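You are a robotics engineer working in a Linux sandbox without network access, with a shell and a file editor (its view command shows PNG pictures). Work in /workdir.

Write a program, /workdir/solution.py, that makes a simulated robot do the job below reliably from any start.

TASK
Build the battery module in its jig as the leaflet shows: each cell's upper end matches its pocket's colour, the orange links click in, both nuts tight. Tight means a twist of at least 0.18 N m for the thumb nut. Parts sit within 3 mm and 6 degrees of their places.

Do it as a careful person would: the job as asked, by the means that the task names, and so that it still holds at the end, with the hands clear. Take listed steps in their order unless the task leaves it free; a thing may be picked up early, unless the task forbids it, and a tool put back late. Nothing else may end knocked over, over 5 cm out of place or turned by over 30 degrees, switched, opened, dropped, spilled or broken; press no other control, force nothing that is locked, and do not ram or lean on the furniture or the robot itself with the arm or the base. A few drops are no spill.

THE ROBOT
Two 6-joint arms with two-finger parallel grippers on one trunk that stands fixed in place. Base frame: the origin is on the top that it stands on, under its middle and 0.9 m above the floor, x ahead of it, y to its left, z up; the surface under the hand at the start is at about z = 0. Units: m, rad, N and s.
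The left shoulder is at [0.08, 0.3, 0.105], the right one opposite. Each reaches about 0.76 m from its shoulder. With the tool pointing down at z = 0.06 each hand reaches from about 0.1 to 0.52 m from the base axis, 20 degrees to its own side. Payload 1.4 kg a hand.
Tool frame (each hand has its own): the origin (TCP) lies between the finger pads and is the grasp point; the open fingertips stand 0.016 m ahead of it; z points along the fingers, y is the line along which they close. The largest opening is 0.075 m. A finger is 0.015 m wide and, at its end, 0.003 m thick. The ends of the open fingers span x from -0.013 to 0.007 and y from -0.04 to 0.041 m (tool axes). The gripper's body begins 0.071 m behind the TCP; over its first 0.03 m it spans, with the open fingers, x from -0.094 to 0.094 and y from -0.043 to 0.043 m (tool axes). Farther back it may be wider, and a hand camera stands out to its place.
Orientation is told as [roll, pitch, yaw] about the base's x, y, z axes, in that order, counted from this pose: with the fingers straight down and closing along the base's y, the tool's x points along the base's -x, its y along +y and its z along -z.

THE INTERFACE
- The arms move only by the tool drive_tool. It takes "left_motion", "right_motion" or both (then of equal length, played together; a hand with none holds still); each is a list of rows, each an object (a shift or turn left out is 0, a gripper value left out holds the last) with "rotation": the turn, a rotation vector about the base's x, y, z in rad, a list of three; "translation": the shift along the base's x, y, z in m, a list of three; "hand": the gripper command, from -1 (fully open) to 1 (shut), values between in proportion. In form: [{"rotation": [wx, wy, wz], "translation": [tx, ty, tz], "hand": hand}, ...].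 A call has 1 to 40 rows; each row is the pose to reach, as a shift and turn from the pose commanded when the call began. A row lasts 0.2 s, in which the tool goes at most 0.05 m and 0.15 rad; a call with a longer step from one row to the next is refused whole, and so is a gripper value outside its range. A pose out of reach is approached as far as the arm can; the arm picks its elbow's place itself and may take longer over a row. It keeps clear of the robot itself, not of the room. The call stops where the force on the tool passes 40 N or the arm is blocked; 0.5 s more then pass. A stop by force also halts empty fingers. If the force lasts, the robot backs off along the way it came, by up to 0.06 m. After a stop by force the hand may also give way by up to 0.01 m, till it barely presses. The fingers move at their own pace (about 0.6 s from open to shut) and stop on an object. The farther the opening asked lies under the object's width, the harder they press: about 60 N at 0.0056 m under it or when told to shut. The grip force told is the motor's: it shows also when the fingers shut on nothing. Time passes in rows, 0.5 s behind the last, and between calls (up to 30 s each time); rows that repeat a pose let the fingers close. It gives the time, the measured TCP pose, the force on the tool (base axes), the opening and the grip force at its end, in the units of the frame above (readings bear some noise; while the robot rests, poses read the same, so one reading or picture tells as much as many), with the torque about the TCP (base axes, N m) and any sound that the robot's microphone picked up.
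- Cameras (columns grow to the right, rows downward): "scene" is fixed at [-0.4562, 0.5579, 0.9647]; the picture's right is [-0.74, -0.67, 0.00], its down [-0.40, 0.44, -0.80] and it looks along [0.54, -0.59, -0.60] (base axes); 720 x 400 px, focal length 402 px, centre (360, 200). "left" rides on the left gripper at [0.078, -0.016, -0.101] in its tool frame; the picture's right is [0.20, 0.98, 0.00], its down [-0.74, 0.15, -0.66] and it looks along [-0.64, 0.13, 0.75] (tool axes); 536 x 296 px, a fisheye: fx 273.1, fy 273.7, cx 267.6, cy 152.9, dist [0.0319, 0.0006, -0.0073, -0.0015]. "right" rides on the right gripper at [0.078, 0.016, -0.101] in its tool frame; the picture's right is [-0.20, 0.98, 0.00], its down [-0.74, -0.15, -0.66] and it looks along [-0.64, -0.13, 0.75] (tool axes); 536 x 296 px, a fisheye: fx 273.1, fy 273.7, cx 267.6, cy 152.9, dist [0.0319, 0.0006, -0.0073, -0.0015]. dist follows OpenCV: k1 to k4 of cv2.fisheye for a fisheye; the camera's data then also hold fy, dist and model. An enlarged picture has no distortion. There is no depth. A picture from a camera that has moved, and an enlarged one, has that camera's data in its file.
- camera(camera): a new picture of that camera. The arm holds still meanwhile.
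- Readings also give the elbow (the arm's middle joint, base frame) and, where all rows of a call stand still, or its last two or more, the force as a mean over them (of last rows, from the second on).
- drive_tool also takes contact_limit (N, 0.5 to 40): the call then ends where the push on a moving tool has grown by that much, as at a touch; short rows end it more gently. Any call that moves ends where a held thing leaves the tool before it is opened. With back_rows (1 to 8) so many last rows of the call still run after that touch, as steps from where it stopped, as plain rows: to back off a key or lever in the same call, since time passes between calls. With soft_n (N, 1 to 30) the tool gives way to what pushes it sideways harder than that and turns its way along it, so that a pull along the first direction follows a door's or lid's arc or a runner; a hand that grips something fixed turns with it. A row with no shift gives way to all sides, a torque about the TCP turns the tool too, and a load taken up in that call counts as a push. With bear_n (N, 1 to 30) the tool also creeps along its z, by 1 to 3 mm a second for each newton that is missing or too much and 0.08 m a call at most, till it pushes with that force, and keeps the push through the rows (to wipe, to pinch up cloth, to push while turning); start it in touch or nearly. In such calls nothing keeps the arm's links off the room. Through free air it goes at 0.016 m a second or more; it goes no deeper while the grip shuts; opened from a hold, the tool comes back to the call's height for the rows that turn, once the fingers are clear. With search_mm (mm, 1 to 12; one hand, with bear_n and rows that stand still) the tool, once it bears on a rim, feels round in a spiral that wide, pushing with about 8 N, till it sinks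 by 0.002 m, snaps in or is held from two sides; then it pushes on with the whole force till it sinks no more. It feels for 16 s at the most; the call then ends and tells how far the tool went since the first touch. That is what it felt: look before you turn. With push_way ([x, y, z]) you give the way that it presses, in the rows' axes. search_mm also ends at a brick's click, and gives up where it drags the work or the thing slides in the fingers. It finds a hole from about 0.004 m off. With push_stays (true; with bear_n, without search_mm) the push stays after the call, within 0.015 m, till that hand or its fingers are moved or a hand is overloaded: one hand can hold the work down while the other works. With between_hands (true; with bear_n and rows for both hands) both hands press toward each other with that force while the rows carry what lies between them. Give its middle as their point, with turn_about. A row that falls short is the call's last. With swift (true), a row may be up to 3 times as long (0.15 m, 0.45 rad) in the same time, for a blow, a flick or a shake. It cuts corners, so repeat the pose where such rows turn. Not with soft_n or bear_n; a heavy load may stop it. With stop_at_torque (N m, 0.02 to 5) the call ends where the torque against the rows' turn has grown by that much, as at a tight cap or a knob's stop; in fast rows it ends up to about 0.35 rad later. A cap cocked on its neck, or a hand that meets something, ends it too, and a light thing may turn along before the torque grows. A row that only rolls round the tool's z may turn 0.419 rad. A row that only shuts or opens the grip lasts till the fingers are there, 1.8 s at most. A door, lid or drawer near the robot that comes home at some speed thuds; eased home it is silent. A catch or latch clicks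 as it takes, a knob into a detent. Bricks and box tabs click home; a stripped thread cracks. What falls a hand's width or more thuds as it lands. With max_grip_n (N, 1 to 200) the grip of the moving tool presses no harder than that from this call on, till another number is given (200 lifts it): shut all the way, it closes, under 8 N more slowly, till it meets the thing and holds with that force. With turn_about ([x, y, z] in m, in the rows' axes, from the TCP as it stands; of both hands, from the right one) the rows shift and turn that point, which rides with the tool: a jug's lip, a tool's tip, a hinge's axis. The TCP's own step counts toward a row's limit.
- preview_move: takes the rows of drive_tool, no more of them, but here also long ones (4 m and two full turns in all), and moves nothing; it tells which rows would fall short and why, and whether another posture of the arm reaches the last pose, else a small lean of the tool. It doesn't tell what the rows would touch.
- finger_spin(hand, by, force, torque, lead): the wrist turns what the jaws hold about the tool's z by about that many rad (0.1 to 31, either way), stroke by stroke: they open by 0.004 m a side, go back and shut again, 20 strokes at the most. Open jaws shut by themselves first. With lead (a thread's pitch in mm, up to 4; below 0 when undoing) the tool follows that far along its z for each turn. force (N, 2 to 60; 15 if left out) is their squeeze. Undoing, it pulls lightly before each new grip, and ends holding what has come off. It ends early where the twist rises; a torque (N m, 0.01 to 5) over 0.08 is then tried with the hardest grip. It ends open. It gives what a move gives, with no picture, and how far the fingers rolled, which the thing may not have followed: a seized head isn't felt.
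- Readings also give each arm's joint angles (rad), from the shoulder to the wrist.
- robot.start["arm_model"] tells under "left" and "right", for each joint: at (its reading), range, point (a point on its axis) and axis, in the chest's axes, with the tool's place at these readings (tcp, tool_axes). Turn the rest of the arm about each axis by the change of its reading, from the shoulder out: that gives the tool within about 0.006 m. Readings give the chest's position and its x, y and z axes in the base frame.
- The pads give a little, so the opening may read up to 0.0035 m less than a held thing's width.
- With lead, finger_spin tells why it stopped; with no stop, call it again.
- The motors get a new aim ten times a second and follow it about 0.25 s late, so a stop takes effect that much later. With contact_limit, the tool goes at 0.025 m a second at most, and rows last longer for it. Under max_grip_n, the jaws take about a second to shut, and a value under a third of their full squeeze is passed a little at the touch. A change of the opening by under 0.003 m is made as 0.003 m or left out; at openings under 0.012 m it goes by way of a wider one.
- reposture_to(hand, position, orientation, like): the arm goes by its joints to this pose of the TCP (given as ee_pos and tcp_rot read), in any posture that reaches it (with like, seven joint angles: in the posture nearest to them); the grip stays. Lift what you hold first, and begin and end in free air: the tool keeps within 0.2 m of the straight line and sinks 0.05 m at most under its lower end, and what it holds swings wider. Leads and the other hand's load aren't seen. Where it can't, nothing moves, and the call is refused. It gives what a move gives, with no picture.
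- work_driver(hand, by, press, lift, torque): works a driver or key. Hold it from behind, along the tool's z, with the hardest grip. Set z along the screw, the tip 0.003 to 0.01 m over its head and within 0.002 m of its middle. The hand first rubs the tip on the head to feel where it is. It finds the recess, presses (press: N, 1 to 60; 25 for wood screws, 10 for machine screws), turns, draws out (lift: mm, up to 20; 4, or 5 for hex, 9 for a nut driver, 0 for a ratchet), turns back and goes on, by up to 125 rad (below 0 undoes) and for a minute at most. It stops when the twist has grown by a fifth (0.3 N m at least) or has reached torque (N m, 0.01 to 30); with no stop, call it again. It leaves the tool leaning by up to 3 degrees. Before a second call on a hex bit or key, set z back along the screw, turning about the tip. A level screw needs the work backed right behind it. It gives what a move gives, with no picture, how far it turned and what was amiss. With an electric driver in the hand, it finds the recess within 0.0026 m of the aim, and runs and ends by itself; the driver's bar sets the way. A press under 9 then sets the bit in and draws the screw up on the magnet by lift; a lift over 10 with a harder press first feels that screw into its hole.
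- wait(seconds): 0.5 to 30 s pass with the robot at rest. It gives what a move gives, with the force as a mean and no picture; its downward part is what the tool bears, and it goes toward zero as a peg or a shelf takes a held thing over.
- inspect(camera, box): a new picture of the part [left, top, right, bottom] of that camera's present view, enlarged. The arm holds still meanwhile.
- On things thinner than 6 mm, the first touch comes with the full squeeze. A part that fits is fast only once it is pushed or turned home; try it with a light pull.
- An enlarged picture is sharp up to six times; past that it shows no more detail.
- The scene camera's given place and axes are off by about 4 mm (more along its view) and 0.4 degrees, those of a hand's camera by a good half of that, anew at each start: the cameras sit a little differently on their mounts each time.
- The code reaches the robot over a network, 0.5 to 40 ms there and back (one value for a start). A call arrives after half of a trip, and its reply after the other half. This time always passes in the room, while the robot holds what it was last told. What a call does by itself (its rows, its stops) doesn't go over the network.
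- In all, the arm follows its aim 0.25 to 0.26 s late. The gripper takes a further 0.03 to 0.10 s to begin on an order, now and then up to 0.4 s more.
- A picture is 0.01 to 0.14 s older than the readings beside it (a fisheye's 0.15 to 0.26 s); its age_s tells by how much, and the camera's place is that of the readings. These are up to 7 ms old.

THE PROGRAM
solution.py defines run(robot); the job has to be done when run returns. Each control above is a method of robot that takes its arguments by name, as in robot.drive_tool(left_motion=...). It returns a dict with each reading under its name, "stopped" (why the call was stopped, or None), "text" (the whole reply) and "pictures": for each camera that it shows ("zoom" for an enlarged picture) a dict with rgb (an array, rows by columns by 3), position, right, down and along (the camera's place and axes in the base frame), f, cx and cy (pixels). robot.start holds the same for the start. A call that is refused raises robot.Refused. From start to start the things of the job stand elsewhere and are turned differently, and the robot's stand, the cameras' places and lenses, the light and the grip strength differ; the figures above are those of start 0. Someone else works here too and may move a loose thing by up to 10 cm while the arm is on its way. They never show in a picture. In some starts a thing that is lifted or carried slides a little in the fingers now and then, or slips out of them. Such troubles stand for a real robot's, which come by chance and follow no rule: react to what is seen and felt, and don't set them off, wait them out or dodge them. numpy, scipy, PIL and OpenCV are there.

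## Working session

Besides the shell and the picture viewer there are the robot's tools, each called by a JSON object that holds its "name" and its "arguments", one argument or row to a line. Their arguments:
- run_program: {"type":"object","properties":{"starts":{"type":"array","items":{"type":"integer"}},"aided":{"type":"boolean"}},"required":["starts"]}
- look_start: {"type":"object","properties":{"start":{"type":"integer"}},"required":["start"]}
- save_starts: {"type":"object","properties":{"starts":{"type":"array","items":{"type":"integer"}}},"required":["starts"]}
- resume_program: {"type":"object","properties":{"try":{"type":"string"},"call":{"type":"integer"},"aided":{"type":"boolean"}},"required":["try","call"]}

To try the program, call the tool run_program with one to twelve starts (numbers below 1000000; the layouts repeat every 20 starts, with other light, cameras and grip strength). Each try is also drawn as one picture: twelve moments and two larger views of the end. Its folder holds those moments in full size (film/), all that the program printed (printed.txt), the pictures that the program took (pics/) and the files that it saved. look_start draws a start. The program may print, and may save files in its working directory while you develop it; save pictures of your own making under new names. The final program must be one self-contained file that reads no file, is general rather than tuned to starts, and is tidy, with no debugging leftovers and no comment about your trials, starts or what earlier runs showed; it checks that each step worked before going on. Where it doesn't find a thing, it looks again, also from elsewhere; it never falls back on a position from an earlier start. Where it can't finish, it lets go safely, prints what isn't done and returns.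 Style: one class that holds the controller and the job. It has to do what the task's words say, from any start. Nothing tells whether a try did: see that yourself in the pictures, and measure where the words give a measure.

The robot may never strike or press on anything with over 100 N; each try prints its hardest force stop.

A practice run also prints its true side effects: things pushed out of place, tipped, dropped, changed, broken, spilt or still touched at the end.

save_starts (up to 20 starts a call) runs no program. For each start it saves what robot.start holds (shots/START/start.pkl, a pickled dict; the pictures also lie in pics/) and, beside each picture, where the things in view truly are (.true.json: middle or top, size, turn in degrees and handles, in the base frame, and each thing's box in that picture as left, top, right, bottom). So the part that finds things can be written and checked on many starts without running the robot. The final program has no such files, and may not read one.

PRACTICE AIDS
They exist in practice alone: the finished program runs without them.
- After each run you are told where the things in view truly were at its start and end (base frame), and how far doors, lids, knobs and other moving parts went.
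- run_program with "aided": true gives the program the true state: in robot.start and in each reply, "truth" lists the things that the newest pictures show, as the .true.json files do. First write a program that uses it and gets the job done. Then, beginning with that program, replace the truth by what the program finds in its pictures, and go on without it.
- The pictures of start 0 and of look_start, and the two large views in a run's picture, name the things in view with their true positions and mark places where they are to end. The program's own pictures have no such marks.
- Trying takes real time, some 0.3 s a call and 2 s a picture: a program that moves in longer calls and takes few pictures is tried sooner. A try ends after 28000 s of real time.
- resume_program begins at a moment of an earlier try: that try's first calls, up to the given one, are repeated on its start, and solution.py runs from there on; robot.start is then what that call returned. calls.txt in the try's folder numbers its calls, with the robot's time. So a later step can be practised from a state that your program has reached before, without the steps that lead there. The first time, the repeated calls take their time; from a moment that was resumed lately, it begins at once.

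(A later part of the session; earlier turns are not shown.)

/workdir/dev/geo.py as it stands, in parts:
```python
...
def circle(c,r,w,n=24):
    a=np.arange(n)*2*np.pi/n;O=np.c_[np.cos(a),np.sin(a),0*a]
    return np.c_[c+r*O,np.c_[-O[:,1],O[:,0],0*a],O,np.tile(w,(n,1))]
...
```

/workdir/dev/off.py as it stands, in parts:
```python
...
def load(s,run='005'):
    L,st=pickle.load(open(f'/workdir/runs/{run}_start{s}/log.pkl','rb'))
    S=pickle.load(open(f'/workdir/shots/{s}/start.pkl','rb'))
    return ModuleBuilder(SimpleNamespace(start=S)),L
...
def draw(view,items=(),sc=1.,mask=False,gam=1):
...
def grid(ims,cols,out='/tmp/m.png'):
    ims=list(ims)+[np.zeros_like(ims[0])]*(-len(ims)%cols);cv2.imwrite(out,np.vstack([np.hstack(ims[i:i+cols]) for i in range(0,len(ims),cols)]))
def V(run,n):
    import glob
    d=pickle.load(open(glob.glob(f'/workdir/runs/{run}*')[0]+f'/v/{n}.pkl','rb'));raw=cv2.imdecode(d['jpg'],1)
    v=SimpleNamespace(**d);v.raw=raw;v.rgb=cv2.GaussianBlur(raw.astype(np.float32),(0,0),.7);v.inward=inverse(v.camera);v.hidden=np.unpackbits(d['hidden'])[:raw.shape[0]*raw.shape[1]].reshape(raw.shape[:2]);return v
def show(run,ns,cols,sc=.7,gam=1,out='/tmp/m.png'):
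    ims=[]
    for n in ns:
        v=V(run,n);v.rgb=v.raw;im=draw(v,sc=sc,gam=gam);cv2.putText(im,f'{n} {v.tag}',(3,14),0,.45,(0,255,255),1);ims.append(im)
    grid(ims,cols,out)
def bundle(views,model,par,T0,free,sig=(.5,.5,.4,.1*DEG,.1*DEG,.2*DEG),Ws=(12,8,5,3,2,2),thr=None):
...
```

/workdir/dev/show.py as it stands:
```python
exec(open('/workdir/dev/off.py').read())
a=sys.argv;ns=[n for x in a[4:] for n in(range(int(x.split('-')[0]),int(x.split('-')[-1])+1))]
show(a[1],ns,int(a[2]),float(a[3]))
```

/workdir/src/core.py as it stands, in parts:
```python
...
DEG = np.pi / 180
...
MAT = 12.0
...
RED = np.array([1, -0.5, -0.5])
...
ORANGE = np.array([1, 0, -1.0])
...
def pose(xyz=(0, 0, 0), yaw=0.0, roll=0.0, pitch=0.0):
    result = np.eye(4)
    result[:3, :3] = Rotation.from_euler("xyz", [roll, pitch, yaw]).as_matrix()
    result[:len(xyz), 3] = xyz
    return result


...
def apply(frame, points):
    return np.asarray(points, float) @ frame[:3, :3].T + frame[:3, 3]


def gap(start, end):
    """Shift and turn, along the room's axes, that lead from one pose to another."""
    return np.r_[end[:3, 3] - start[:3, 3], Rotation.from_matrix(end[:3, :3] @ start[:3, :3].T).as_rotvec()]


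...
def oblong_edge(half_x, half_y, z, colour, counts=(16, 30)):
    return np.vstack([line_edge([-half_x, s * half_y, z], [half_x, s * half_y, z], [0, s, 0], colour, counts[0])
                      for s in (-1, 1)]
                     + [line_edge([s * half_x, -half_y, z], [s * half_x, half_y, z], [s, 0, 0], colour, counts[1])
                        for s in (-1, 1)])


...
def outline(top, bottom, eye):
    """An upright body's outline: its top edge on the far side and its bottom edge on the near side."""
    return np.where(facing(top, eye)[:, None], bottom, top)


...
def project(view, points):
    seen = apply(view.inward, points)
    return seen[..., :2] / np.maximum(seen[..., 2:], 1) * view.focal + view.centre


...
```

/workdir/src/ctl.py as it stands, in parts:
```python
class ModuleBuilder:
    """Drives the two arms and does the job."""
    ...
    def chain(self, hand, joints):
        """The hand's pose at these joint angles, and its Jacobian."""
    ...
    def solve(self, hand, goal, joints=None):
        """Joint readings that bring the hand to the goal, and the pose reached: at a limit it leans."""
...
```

{"name": "resume_program", "arguments": {
  "try": "010_start2",
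  "call": 419,
  "aided": true
}}

```text
start 2: the program ran to its end; ended at 532 s after 19 calls; force stops 1, the hardest at 40 N; side effects: none; picture: runs/011_start2/film.png
truly, at the start (base frame, m): module cell middle [0.284, 0.401, 0.045], turned -90.0 degrees; module cell middle [0.284, 0.329, 0.045], turned -90.0 degrees; module cell middle [0.284, 0.365, 0.045], turned -90.0 degrees; module cell middle [0.284, 0.293, 0.045], turned -90.0 degrees; module cell middle [0.284, 0.257, 0.045], turned -90.0 degrees; module cell middle [0.328, 0.401, 0.045], turned -90.0 degrees; module cell middle [0.328, 0.329, 0.045], turned -90.0 degrees; module cell middle [0.328, 0.365, 0.045], turned -90.0 degrees; module cell middle [0.328, 0.293, 0.045], turned -90.0 degrees; module cell middle [0.328, 0.257, 0.045], turned -90.0 degrees; upper cell holder middle [0.356, 0.127, 0.018], turned -90.0 degrees; protection board middle [0.386, 0.329, 0.023], turned -90.0 degrees; module lid middle [0.382, -0.214, 0.026], turned -90.0 degrees; cell link middle [0.286, -0.132, 0.019], turned -90.0 degrees; cell link middle [0.286, -0.17, 0.019], turned -90.0 degrees; cell link middle [0.286, -0.208, 0.019], turned -90.0 degrees
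truly, at the end (base frame, m): module cell middle [0.272, 0.156, 0.05], turned -73.0 degrees; module cell middle [0.272, 0.072, 0.05], turned -118.0 degrees; module cell middle [0.272, 0.1, 0.05], turned -46.0 degrees; module cell middle [0.24, 0.156, 0.05], turned -92.0 degrees; module cell middle [0.239, 0.072, 0.05], turned -90.0 degrees; module cell middle [0.272, 0.184, 0.05], turned -88.0 degrees; module cell middle [0.24, 0.184, 0.05], turned -91.0 degrees; module cell middle [0.273, 0.128, 0.05], turned -90.0 degrees; module cell middle [0.239, 0.128, 0.05], turned -87.0 degrees; module cell middle [0.239, 0.099, 0.05], turned 0.0 degrees; upper cell holder middle [0.257, 0.128, 0.08], turned -90.0 degrees; protection board middle [0.386, 0.329, 0.023], turned -90.0 degrees; module lid middle [0.382, -0.214, 0.026], turned -90.0 degrees; cell link middle [0.256, 0.128, 0.091], turned -90.0 degrees; cell link middle [0.286, -0.17, 0.019], turned -90.0 degrees; cell link middle [0.286, -0.208, 0.019], turned -90.0 degrees
cpu 0 pics 8
```

```bash
cd /workdir; cut -c1-330 runs/011_start2/dev.txt | grep -v "fit gauge [0-9]* 0\.[0-4]" | grep -v "^\(left\|right\|chest\|clock\)" ; python3 dev/show.py 011_start2 4 0.6 1 2 3 4 5 6 7
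```

```text
[420 t514 p1]   fit steps 197 0.94 d [-0.8  0.3  0.1] [-0.   0.1 -0.1]
[421 t516 p1]     l 3 [240.9 129.1 113.8] [ -0.7  -0.6 -90.4] slack [ 0.5  0.8 -1. ] [-0.3  0.1 -0. ] F [-0.5, -0.8, 0.1] w 51.2 26.1   
[422 t517 p1]     l 2 [240.7 130.8 112. ] [ -0.9  -1.  -90.4] slack [ 1.  -0.1 -0.4] [-0.2  0.1 -0. ] F [0.0, -1.3, 0.4] w 51.2 25.6   
[423 t518 p1]     l 2 [240.8 130.4 112.5] [ -0.9  -1.  -90.4] slack [ 1.6 -0.6 -0. ] [-0.1  0.1 -0. ] F [-0.1, 0.2, -0.3] w 51.2 25.5   
[424 t518 p1]     l 2 [241.6 130.2 112.7] [ -0.9  -1.  -90.4] slack [ 1.2 -0.9 -0.1] [ 0.   0.  -0.1] F [-1.5, 0.9, -0.8] w 51.2 26.1   
[425 t518 p2]   fit gauge 42 0.7 d [0.1 0.2 0.4] [ 0.2 -0.1  0.1]
[425 t518 p2]   fit gauge 47 0.78 d [ 0.6  4.5 -2.2] [11.5 -0.3 -0.1]
[425 t518 p2]   fit gauge 44 0.73 d [ 0.1  2.6 -0.6] [ 6.2 -0.4  0.2]
[425 t518 p2]   fit gauge 42 0.7 d [0.1 0.2 0.4] [ 0.2 -0.1  0.1]
[425 t518 p2]   fit gauge 40 0.67 d [ 0. -2.  1.] [-4.8  0.1  0.2]
[425 t518 p2]   fit gauge 38 0.63 d [-0.1 -4.1  1.4] [-8.5  0.3 -0.1]
[425 t518 p2]   fit gauge 34 0.56 d [0.3 2.5 2.3] [ 3.2 -1.1  0.7]
[425 t518 p2]   fit gauge 40 0.67 d [0.2 2.1 4.6] [ 6.1 -0.6  0.2]
[425 t518 p2]   fit gauge 43 0.7 d [ 0.4 -0.3  5.6] [-0.2  0.2 -0.1]
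[425 t518 p2]   fit gauge 44 0.72 d [0.4 2.4 7.5] [ 6.1 -1.1  0.5]
[425 t518 p2] TRUTH 77 cell link [0.256, 0.128, 0.096] -91.0 2 [0.089, 0.104]
[425 t518 p2] gap [ 0.87 -0.9  76.05 -2.41 -0.24  0.09] rel [  3.27   0.73 -24.51  -0.4   -2.13  90.46]
[426 t521 p2]     l 8 [240.6 129.5 107. ] [ -0.9   0.9 -90.7] slack [ 0.2  0.5 -3.4] [0.7 0.3 0.3] F [0.1, -1.0, 2.1] w 51.2 25.8   
[426 t521 p2] clock: 520.8
[426 t521 p2] ['stopped', 'text', 'clock', 'left_ee_pos', 'left_tcp_rot', 'left_wrist_force', 'left_mean force', 'left_wrist_torque', 'left_width', 'left_grasp_force', 'left_joint angles', 'left_elbow', 'right_ee_pos', 'right_tcp_rot', 'right_wrist_force', 'right_mean force', 'right_wrist_torque', 'right_width', 'right_grasp_for
[427 t521 p3]   fit gauge 47 0.78 d [-0.5  0.8  0.5] [ 2.6 -0.1  0.1]
[427 t521 p3] TRUTH down cell link [0.256, 0.128, 0.091] -91.0 1 [0.083, 0.098]
[427 t521 p3] gap [-0.65 -0.   70.71  2.08 -0.39 -0.18] rel [  2.52   0.23 -24.03   1.72  -0.21  90.6 ]
[428 t523 p3]     l 8 [241.  129.8 106. ] [ -0.2   0.8 -90.6] slack [-0.1  0.2 -2.5] [0.9 0.9 0.2] F [0.4, -1.0, 10.2] w 51.2 25.2 {'bear_n': 8}  
[428 t523 p3] clock: 523.0
[429 t523 p4]   fit gauge 55 0.92 d [0.2 0.2 0.2] [ 0.2 -0.2  0. ]
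[429 t523 p4] TRUTH 8 cell link [0.256, 0.128, 0.09] -91.0 0 [0.084, 0.097]
[429 t523 p4] gap [ 0.16  0.44 69.91  2.14 -1.29 -0.03] rel [  2.35   0.39 -23.83   2.03  -0.2   90.61]
[430 t525 p4]     l 8 [241.5 130.2 105.4] [  0.5   0.7 -90.5] slack [-0.5 -0.4  0.5] [ 0.1  0.6 -0.1] F [0.5, -2.5, 16.8] w 51.2 25.9 {'bear_n': 16}  
[430 t525 p4] clock: 525.1
[431 t525 p5]   fit gauge 49 0.82 d [0.1 0.2 0.2] [ 0.7 -0.3  0.3]
[431 t525 p5] TRUTH 16 cell link [0.257, 0.128, 0.09] -91.0 1 [0.083, 0.097]
[431 t525 p5] gap [ 1.    1.02 69.54  2.73 -2.24  0.43] rel [  2.12   0.45 -23.62   2.8    0.07  90.94]
[432 t527 p5]     l 8 [240.9 129.8 103.5] [  1.    0.1 -90.6] slack [0.6 0.5 1.6] [0.5 0.5 0.1] F [-1.6, -2.4, 22.8] w 51.2 25.8 {'bear_n': 24}  
[432 t527 p5] clock: 527.4
heard: snap
[433 t527 p6]   fit gauge 50 0.83 d [-0.1 -0.1  0.3] [-0.5  0.6  0. ]
[433 t527 p6] TRUTH 24 cell link [0.256, 0.128, 0.089] -91.0 1 [0.082, 0.096]
[433 t527 p6] gap [ 0.57  0.23 67.97  1.71 -2.22  0.37] rel [  2.24   0.34 -23.35   1.97   0.15  90.96]
[434 t530 p6]     l 8 [240.  131.1  98.6] [  1.3   0.1 -90.6] slack [ 0.9 -1.3  4.9] [ 0.   0.2 -0. ] F [-1.3, -1.3, 28.9] w 51.2 25.6 {'bear_n': 30}  
[434 t530 p6] clock: 529.5
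[435 t530 p7]   fit gauge 47 0.78 d [-0.3  0.1  0.6] [0.5 1.3 0.1]
[435 t530 p7] TRUTH 30 cell link [0.256, 0.128, 0.089] -91.0 0 [0.082, 0.096]
[435 t530 p7] gap [-0.55  1.68 63.69  2.21 -1.17  0.45] rel [  2.13   0.07 -22.7    1.36   1.55  91.02]
[436 t530 p7]     l 2 [240.9 130.5  99.2] [  2.2   0.  -90.7] slack [0. 0. 0.] [0. 0. 0.] F [-2.9, 1.4, 2.7] w 61.0 0.0  stopped in row 1 (left hand): the force on the tool passed its limit at 40 N (the readings are from after the stop); the commanded pose is now the measured one 
[437 t532 p7]     l 7 [240.6 131.6 133.9] [  1.7   0.5 -90.6] slack [ 0.2 -1.1  5.5] [-0.5 -0.5 -0.1] F [-0.3, -0.2, -0.1] w 61.0 0.0   
[438 t532 p8] TRUTH rel cell link [0.256, 0.128, 0.091] -90.0 0 [0.084, 0.097]
[438 t532 p8] CHECKPOINT link1
```

View /tmp/m.png

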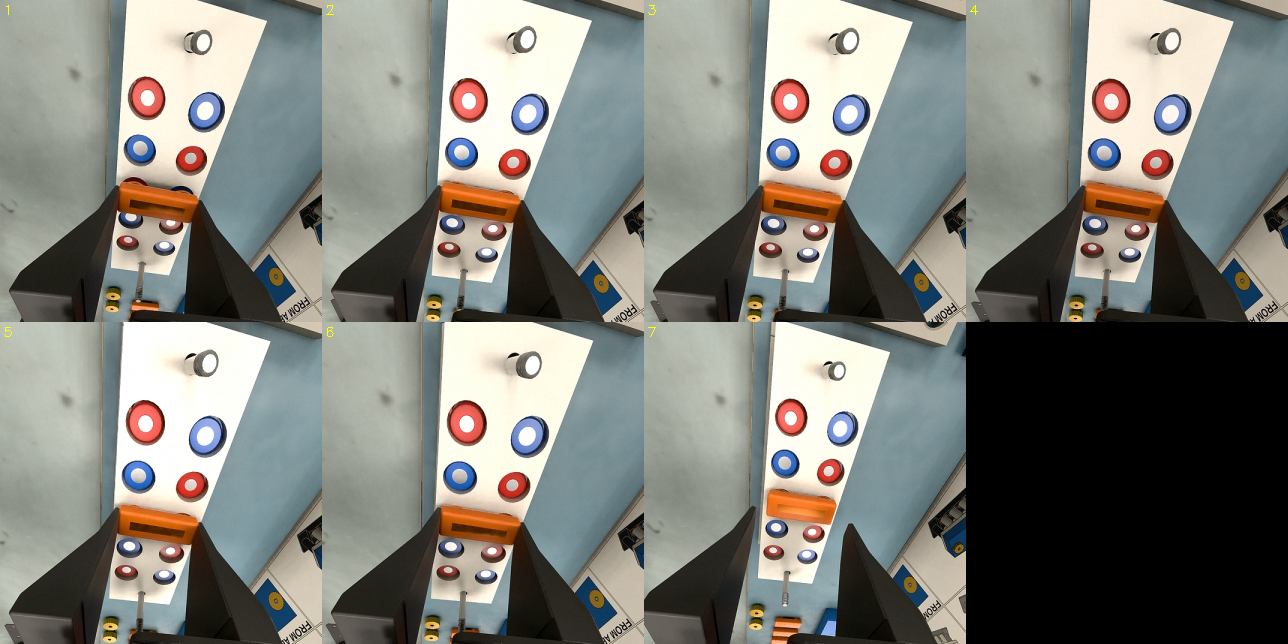

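```bash
cd /workdir; sed -n '/^\[432 t527 p5\] clock/,/^\[433/p' runs/011_start2/dev.txt | cut -c1-300; grep "\['stopped" runs/011_start2/dev.txt; cat > /tmp/a.py <<'EOF'
exec(open('/workdir/dev/off.py').read())
seen=set()
for n in range(12):
    for t in V('010_start2',n).truth or []:
        if t['name'] not in seen: seen.add(t['name']); print(t)
EOF
python3 /tmp/a.py
```

```text
[432 t527 p5] clock: 527.4
left_ee_pos: [0.2507, 0.1154, 0.1059]
left_tcp_rot: [0.052, -0.059, -1.616]
left_wrist_force: [-1.6, -2.4, 22.8]
left_mean force: [-0.28, -2.1, 21.76]
left_wrist_torque: [0.18, 0.41, 0.01]
left_width: 0.0512
left_grasp_force: 25.8
left_joint angles: [0.88, 0.023, 0.0, 1.873, 1.168, 1.571, -0.735]
left_elbow: [0.076, 0.2799, 0.3692]
right_ee_pos: [0.263, -0.2989, 0.1697]
right_tcp_rot: [0.014, -0.047, 0.763]
right_wrist_force: [1.0, 0.5, 0.5]
right_mean force: [0.56, 0.28, 0.39]
right_wrist_torque: [0.02, -0.01, 0.0]
right_width: 0.0571
right_grasp_force: 0.0
right_joint angles: [0.106, -0.145, 0.0, 1.775, 1.484, 1.531, -0.656]
right_elbow: [0.0419, -0.302, 0.366]
left joints allow a turn about the tool's z of: [1.222, -2.967]
chest position: [0.0001, -0.0001, 0.1052]
chest axes: [[1.0, 0.0, 0.0002], [0.0, 1.0, 0.0001], [-0.0002, -0.0001, 1.0]]
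heard: snap
[433 t527 p6]   fit gauge 50 0.83 d [-0.1 -0.1  0.3] [-0.5  0.6  0. ]
[426 t521 p2] ['stopped', 'text', 'clock', 'left_ee_pos', 'left_tcp_rot', 'left_wrist_force', 'left_mean force', 'left_wrist_torque', 'left_width', 'left_grasp_force', 'left_joint angles', 'left_elbow', 'right_ee_pos', 'right_tcp_rot', 'right_wrist_force', 'right_mean force', 'right_wrist_torque', 'right_width', 'right_grasp_force', 'right_joint angles', 'right_elbow', "left joints allow a turn about the tool's z of", 'chest position', 'chest axes', 'truth', 'pictures']
{'name': 'module cell', 'centre': [0.272, 0.155, 0.05], 'size': [0.018, 0.018, 0.065], 'yaw': -73.0, 'tilt': 0, 'foot_top_z': [0.017, 0.082]}
{'name': 'upper cell holder', 'centre': [0.256, 0.128, 0.124], 'size': [0.19, 0.06, 0.012], 'yaw': -90.0, 'tilt': 1, 'foot_top_z': [0.117, 0.131]}
{'name': 'protection board', 'centre': [0.386, 0.329, 0.023], 'size': [0.176, 0.044, 0.022], 'yaw': -90.0, 'tilt': 0, 'foot_top_z': [0.012, 0.034]}
{'name': 'module lid', 'centre': [0.382, -0.214, 0.026], 'size': [0.19, 0.06, 0.027], 'yaw': -90.0, 'tilt': 0, 'foot_top_z': [0.012, 0.039]}
{'name': 'cell link', 'centre': [0.286, -0.132, 0.019], 'size': [0.019, 0.052, 0.013], 'yaw': -90.0, 'tilt': 0, 'foot_top_z': [0.012, 0.025]}
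```

```bash
cd /workdir; cat > /tmp/a.py <<'EOF'
exec(open('/workdir/dev/off.py').read())
vs=[V('010_start2',n) for n in (3,4,5)]
def model(g,eye):
    return np.vstack([oblong_edge(g.sx,g.sy,g.sz,-RED,(8,2)),outline(oblong_edge(g.hx,g.hy,g.top,ORANGE,(20,10)),oblong_edge(g.hx,g.hy,g.bot,ORANGE,(20,10)),eye)])
par=dict(sx=18,sy=3,sz=13,hx=25,hy=9,top=12.5,bot=3.7)
ims=[]
for y in(-133,-171):
    g,Ts=bundle(vs,model,par,pose([272,y,MAT]),['hx','hy','bot','top','sx','sy'])
    print([gap(Ts[0],T)[:3] for T in Ts])
    for v,T in zip(vs,Ts):
        im=draw(v,[(lambda e:model(g,e),T)],3);c=(project(v,apply(T,[0,0,8]))*3).astype(int);ims.append(cv2.getRectSubPix(im,(420,260),tuple(map(float,c))))
vs=[V('010_start2',n) for n in (8,9,10)]
g,Ts=bundle(vs,model,par,pose([273,-18,MAT],18*DEG),['hx','hy','bot','top','sx','sy'])
for v,T in zip(vs,Ts):
    im=draw(v,[(lambda e:model(g,e),T)],3);c=(project(v,apply(T,[0,0,8]))*3).astype(int);ims.append(cv2.getRectSubPix(im,(420,260),tuple(map(float,c))))
grid(ims,3)
EOF
python3 /tmp/a.py
```

```text
{'hx': 25.69, 'hy': 9.3, 'bot': 4.0, 'top': 11.54, 'sx': 18.03, 'sy': 3.03} pos [ 271.72 -132.04] med 0.1
[array([0., 0., 0.]), array([ 0.24,  0.81, -0.04]), array([ 0.59,  0.63, -0.24])]
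{'hx': 25.82, 'hy': 9.18, 'bot': 2.84, 'top': 11.51, 'sx': 18.08, 'sy': 2.98} pos [ 271.7  -169.86] med 0.08
[array([0., 0., 0.]), array([0.08, 0.69, 0.01]), array([ 0.34,  0.5 , -0.1 ])]
{'hx': 25.96, 'hy': 9.28, 'bot': 3.71, 'top': 11.87, 'sx': 18.19, 'sy': 3.08} pos [273.97 -19.69] med 0.09
```

View /tmp/m.png

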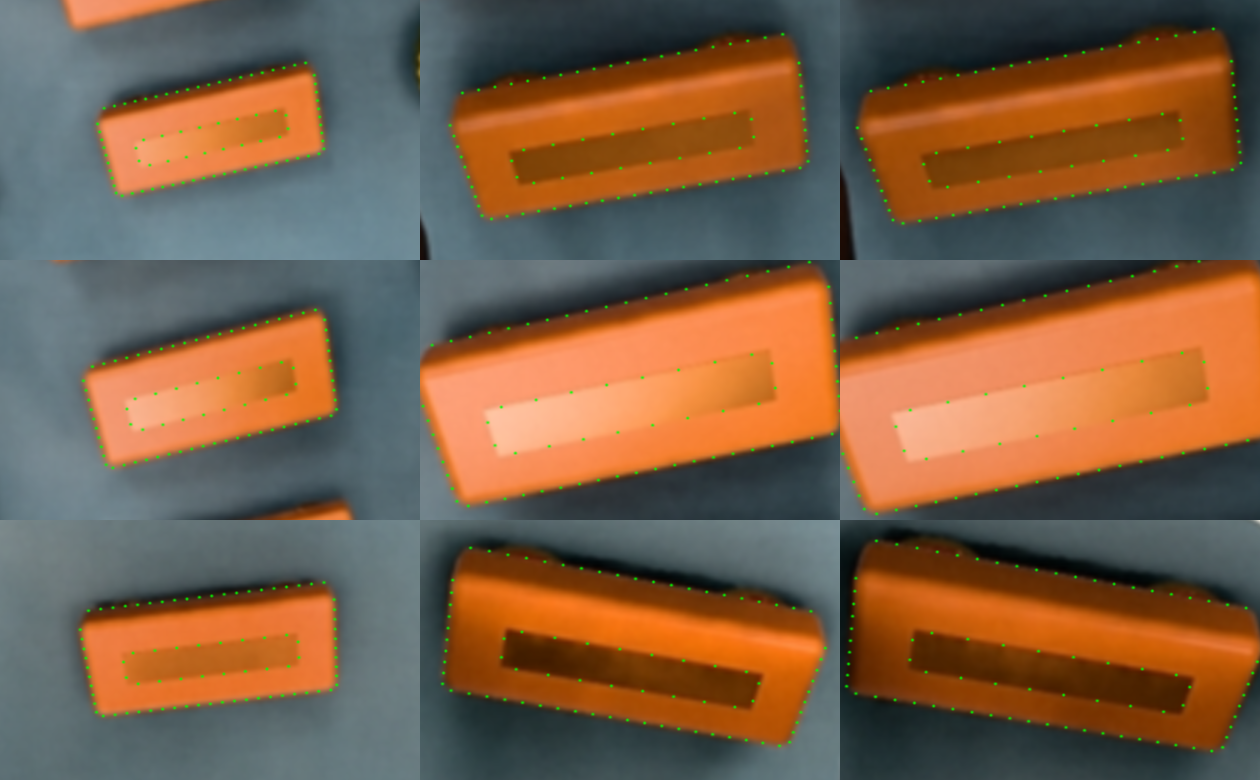

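```bash
cd /workdir; ls runs/007_start2 runs/007_start2/pics | head -60; cat src/x1.py
```

```text
runs/007_start2:
calls.txt
dev.txt
film
film.png
pics
printed.txt
solution.py
state.pkl
v

runs/007_start2/pics:
000_left.json
000_left.png
000_right.json
000_right.png
000_scene.json
000_scene.png
003_zoom.json
003_zoom.png
007_zoom.json
007_zoom.png
008_zoom.json
008_zoom.png
010_zoom.json
010_zoom.png
012_zoom.json
012_zoom.png
015_zoom.json
015_zoom.png
017_zoom.json
017_zoom.png
019_zoom.json
019_zoom.png
022_zoom.json
022_zoom.png
025_zoom.json
025_zoom.png
026_zoom.json
026_zoom.png
027_zoom.json
027_zoom.png
032_zoom.json
032_zoom.png
033_zoom.json
033_zoom.png
034_zoom.json
034_zoom.png
039_zoom.json
039_zoom.png
040_zoom.json
040_zoom.png
041_zoom.json
041_zoom.png
045_zoom.json
045_zoom.png
046_zoom.json
046_zoom.png
047_zoom.json
047_zoom.png
def run(robot):
    b=Dev(robot)
    for h,p in(('left',[270,127]),('right',[260,-190])):
        b.travel(h,pose(p),75);v=b.look(h);b.say(h,b.calibrate_mount(h,v))
    T=find_base(b.look('left'));b.say('base',T[:3,3]);b.base=T
    def sight(h,xy,yaw,z=TRAVEL):
        b.move(h,pose([*xy,z],yaw));v=b.look(h,apply(b.base,np.vstack([rod_points(s,15,115,22) for s in STUDS])));T=find_base(v,b.base)
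        if T is not None:
            b.calibrate_arm(h,v,T);a=b.arms[h];b.say('cal',v.focal,a.offsets/DEG,a.shift,b.base[:2,3],(b.last_misses[:-12].reshape(-1,6)*[1,1,.7,.25,.25,.6]).round(1).tolist())
        else:b.say('no base')
    b.tag='cal'
    for xy,yaw in(((240,127),0),((250,60),.7),((256,170),-1.57),((300,200),-1.9),((230,200),-.8),((240,127),0)):sight('left',xy,yaw)
    B=b.base
    b.tag='stud'
    for xy,yaw,z in(((200,209),0,100),((200,45),0,100),((250,45),0,160),((256,209),-1.57,165)):
        b.travel('left',pose(xy,yaw));b.move('left',pose([*xy,z],yaw));st=STUDS[int(xy[1]>127)]
        b.look('left');b.look('left',apply(B,rod_points(st,55,116,8)));b.look('left',apply(B,rod_points(st,95,116,4)))
    b.tag='board'
    for xy,yaw,z in(((375,329),-1.57,110),((375,300),-1.2,130),((330,329),0,125),((370,380),-1.57,100)):
        b.travel('left',pose(xy,yaw));b.move('left',pose([*xy,z],yaw));b.look('left')
    b.travel('left',pose([260,330]))
    b.tag='cal'
    for xy,yaw in(((250,-20),1.57),((300,0),1.9),((220,0),1.1),((260,-100),1.57)):sight('right',xy,yaw,150)
    b.tag='small'
    for xy,yaw,z in(((250,-160),0,70),((230,-160),0,50),((286,-150),1.57,60),((286,-130),.8,60),((380,-214),1.57,100),((350,-214),0,100),((370,-260),1.57,80)):
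        b.move('right',pose([*xy,120],yaw));b.move('right',pose([*xy,z],yaw));b.look('right')
        if xy[0]<300:b.look('right',apply(b.hand_pose('right'),rod_points([0,0],12-z,25-z,35)))
        b.move('right',pose([*xy,120],yaw))
    pickle.dump((b.arms,b.base,b.moves),open('state.pkl','wb'))
```

```bash
cd /workdir; python3 - <<'EOF'
exec(open('/workdir/dev/off.py').read())
import glob
n=len(glob.glob('/workdir/runs/007_start2/v/*'))
t=[V('007_start2',i).tag for i in range(n)];print(list(enumerate(t)))
b=[i for i in range(n) if t[i]=='board'];s=[i for i in range(n) if t[i]=='small']
show('007_start2',b+[s[1],s[3]],3,.8)
EOF
```

```text
[(0, ''), (1, ''), (2, ''), (3, 'cal'), (4, 'cal'), (5, 'cal'), (6, 'cal'), (7, 'cal'), (8, 'cal'), (9, 'stud'), (10, 'stud'), (11, 'stud'), (12, 'stud'), (13, 'stud'), (14, 'stud'), (15, 'stud'), (16, 'stud'), (17, 'stud'), (18, 'stud'), (19, 'stud'), (20, 'stud'), (21, 'board'), (22, 'board'), (23, 'board'), (24, 'board'), (25, 'cal'), (26, 'cal'), (27, 'cal'), (28, 'cal'), (29, 'small'), (30, 'small'), (31, 'small'), (32, 'small'), (33, 'small'), (34, 'small'), (35, 'small'), (36, 'small'), (37, 'small'), (38, 'small'), (39, 'small')]
```

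View /tmp/m.png

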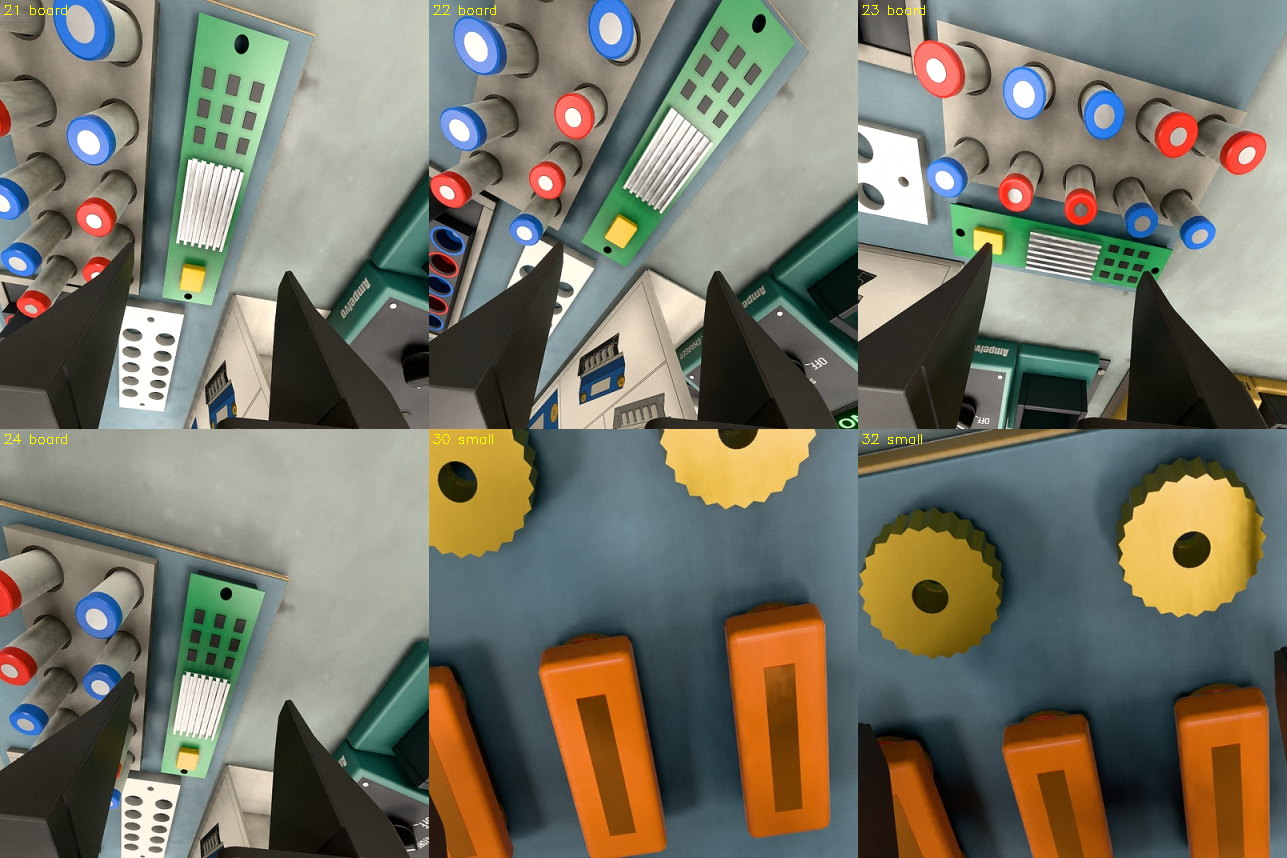

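```bash
cd /workdir; cat > /tmp/a.py <<'EOF'
exec(open('/workdir/dev/off.py').read())
S=pickle.load(open('/workdir/shots/2/start.pkl','rb'));b=ModuleBuilder(SimpleNamespace(start=S))
M=[m for r in('008','009') for m in pickle.load(open(f'runs/{r}_start2/fits.pkl','rb'))[1] if m[0]=='left']
rows=[];prev=None
for h,tag,aim,read,q,F,st,o in M:
    J=b.chain(h,q)[1];e=np.linalg.solve(J,gap(read,aim))
    if prev is not None: rows.append((e,prev[0],q-prev[1],np.linalg.solve(J,gap(prev[2],aim)),J,tag,np.linalg.norm(gap(prev[2],aim)[:3])))
    prev=(e,q,aim)
E,E0,DQ,DC=(np.array([r[i] for r in rows])/DEG for i in range(4));L=np.array([r[6] for r in rows])
im=np.full((760,1260,3),255,np.uint8)
for j in range(6):
    ox,oy=210+420*(j%3),190+380*(j//3)
    cv2.line(im,(ox-200,oy),(ox+200,oy),(0,0,0));cv2.line(im,(ox,oy-180),(ox,oy+180),(0,0,0));cv2.putText(im,f'j{j} x=asinh(cmd change+slack0) y=slack (.5deg=150px)',(ox-200,oy-170),0,.4,(0,0,0))
    for e,e0,dc,l in zip(E[:,j],E0[:,j],DC[:,j],L):
        cv2.circle(im,(int(ox+40*np.arcsinh((dc+e0)/.25)),int(oy-300*e)),2,(0,0,255) if l<5 else (255,0,0) if l<40 else (0,150,0),-1)
cv2.imwrite('/tmp/m.png',im)
for lo,hi in((0,5),(5,40),(40,999)):
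    k=(L>=lo)&(L<hi);print(lo,hi,k.sum(),'sd',E[k].std(0),'mean',E[k].mean(0),'a',[round(np.polyfit(E0[k,j],E[k,j],1)[0],2) for j in range(6)])
EOF
python3 /tmp/a.py
```

```text
0 5 135 sd [0.24 0.36 0.38 0.46 0.18 0.32] mean [-0.04  0.07 -0.03 -0.1  -0.01 -0.04] a [np.float64(0.89), np.float64(0.97), np.float64(0.96), np.float64(1.15), np.float64(0.81), np.float64(1.03)]
5 40 46 sd [0.11 0.29 0.3  0.22 0.09 0.15] mean [-0.05  0.06 -0.15  0.08 -0.01 -0.05] a [np.float64(0.18), np.float64(0.01), np.float64(0.09), np.float64(0.19), np.float64(0.07), np.float64(0.4)]
40 999 90 sd [0.2  0.28 0.37 0.35 0.15 0.23] mean [-0.07  0.07 -0.16  0.12  0.01 -0.09] a [np.float64(0.18), np.float64(0.03), np.float64(0.19), np.float64(0.02), np.float64(-0.22), np.float64(0.07)]
```

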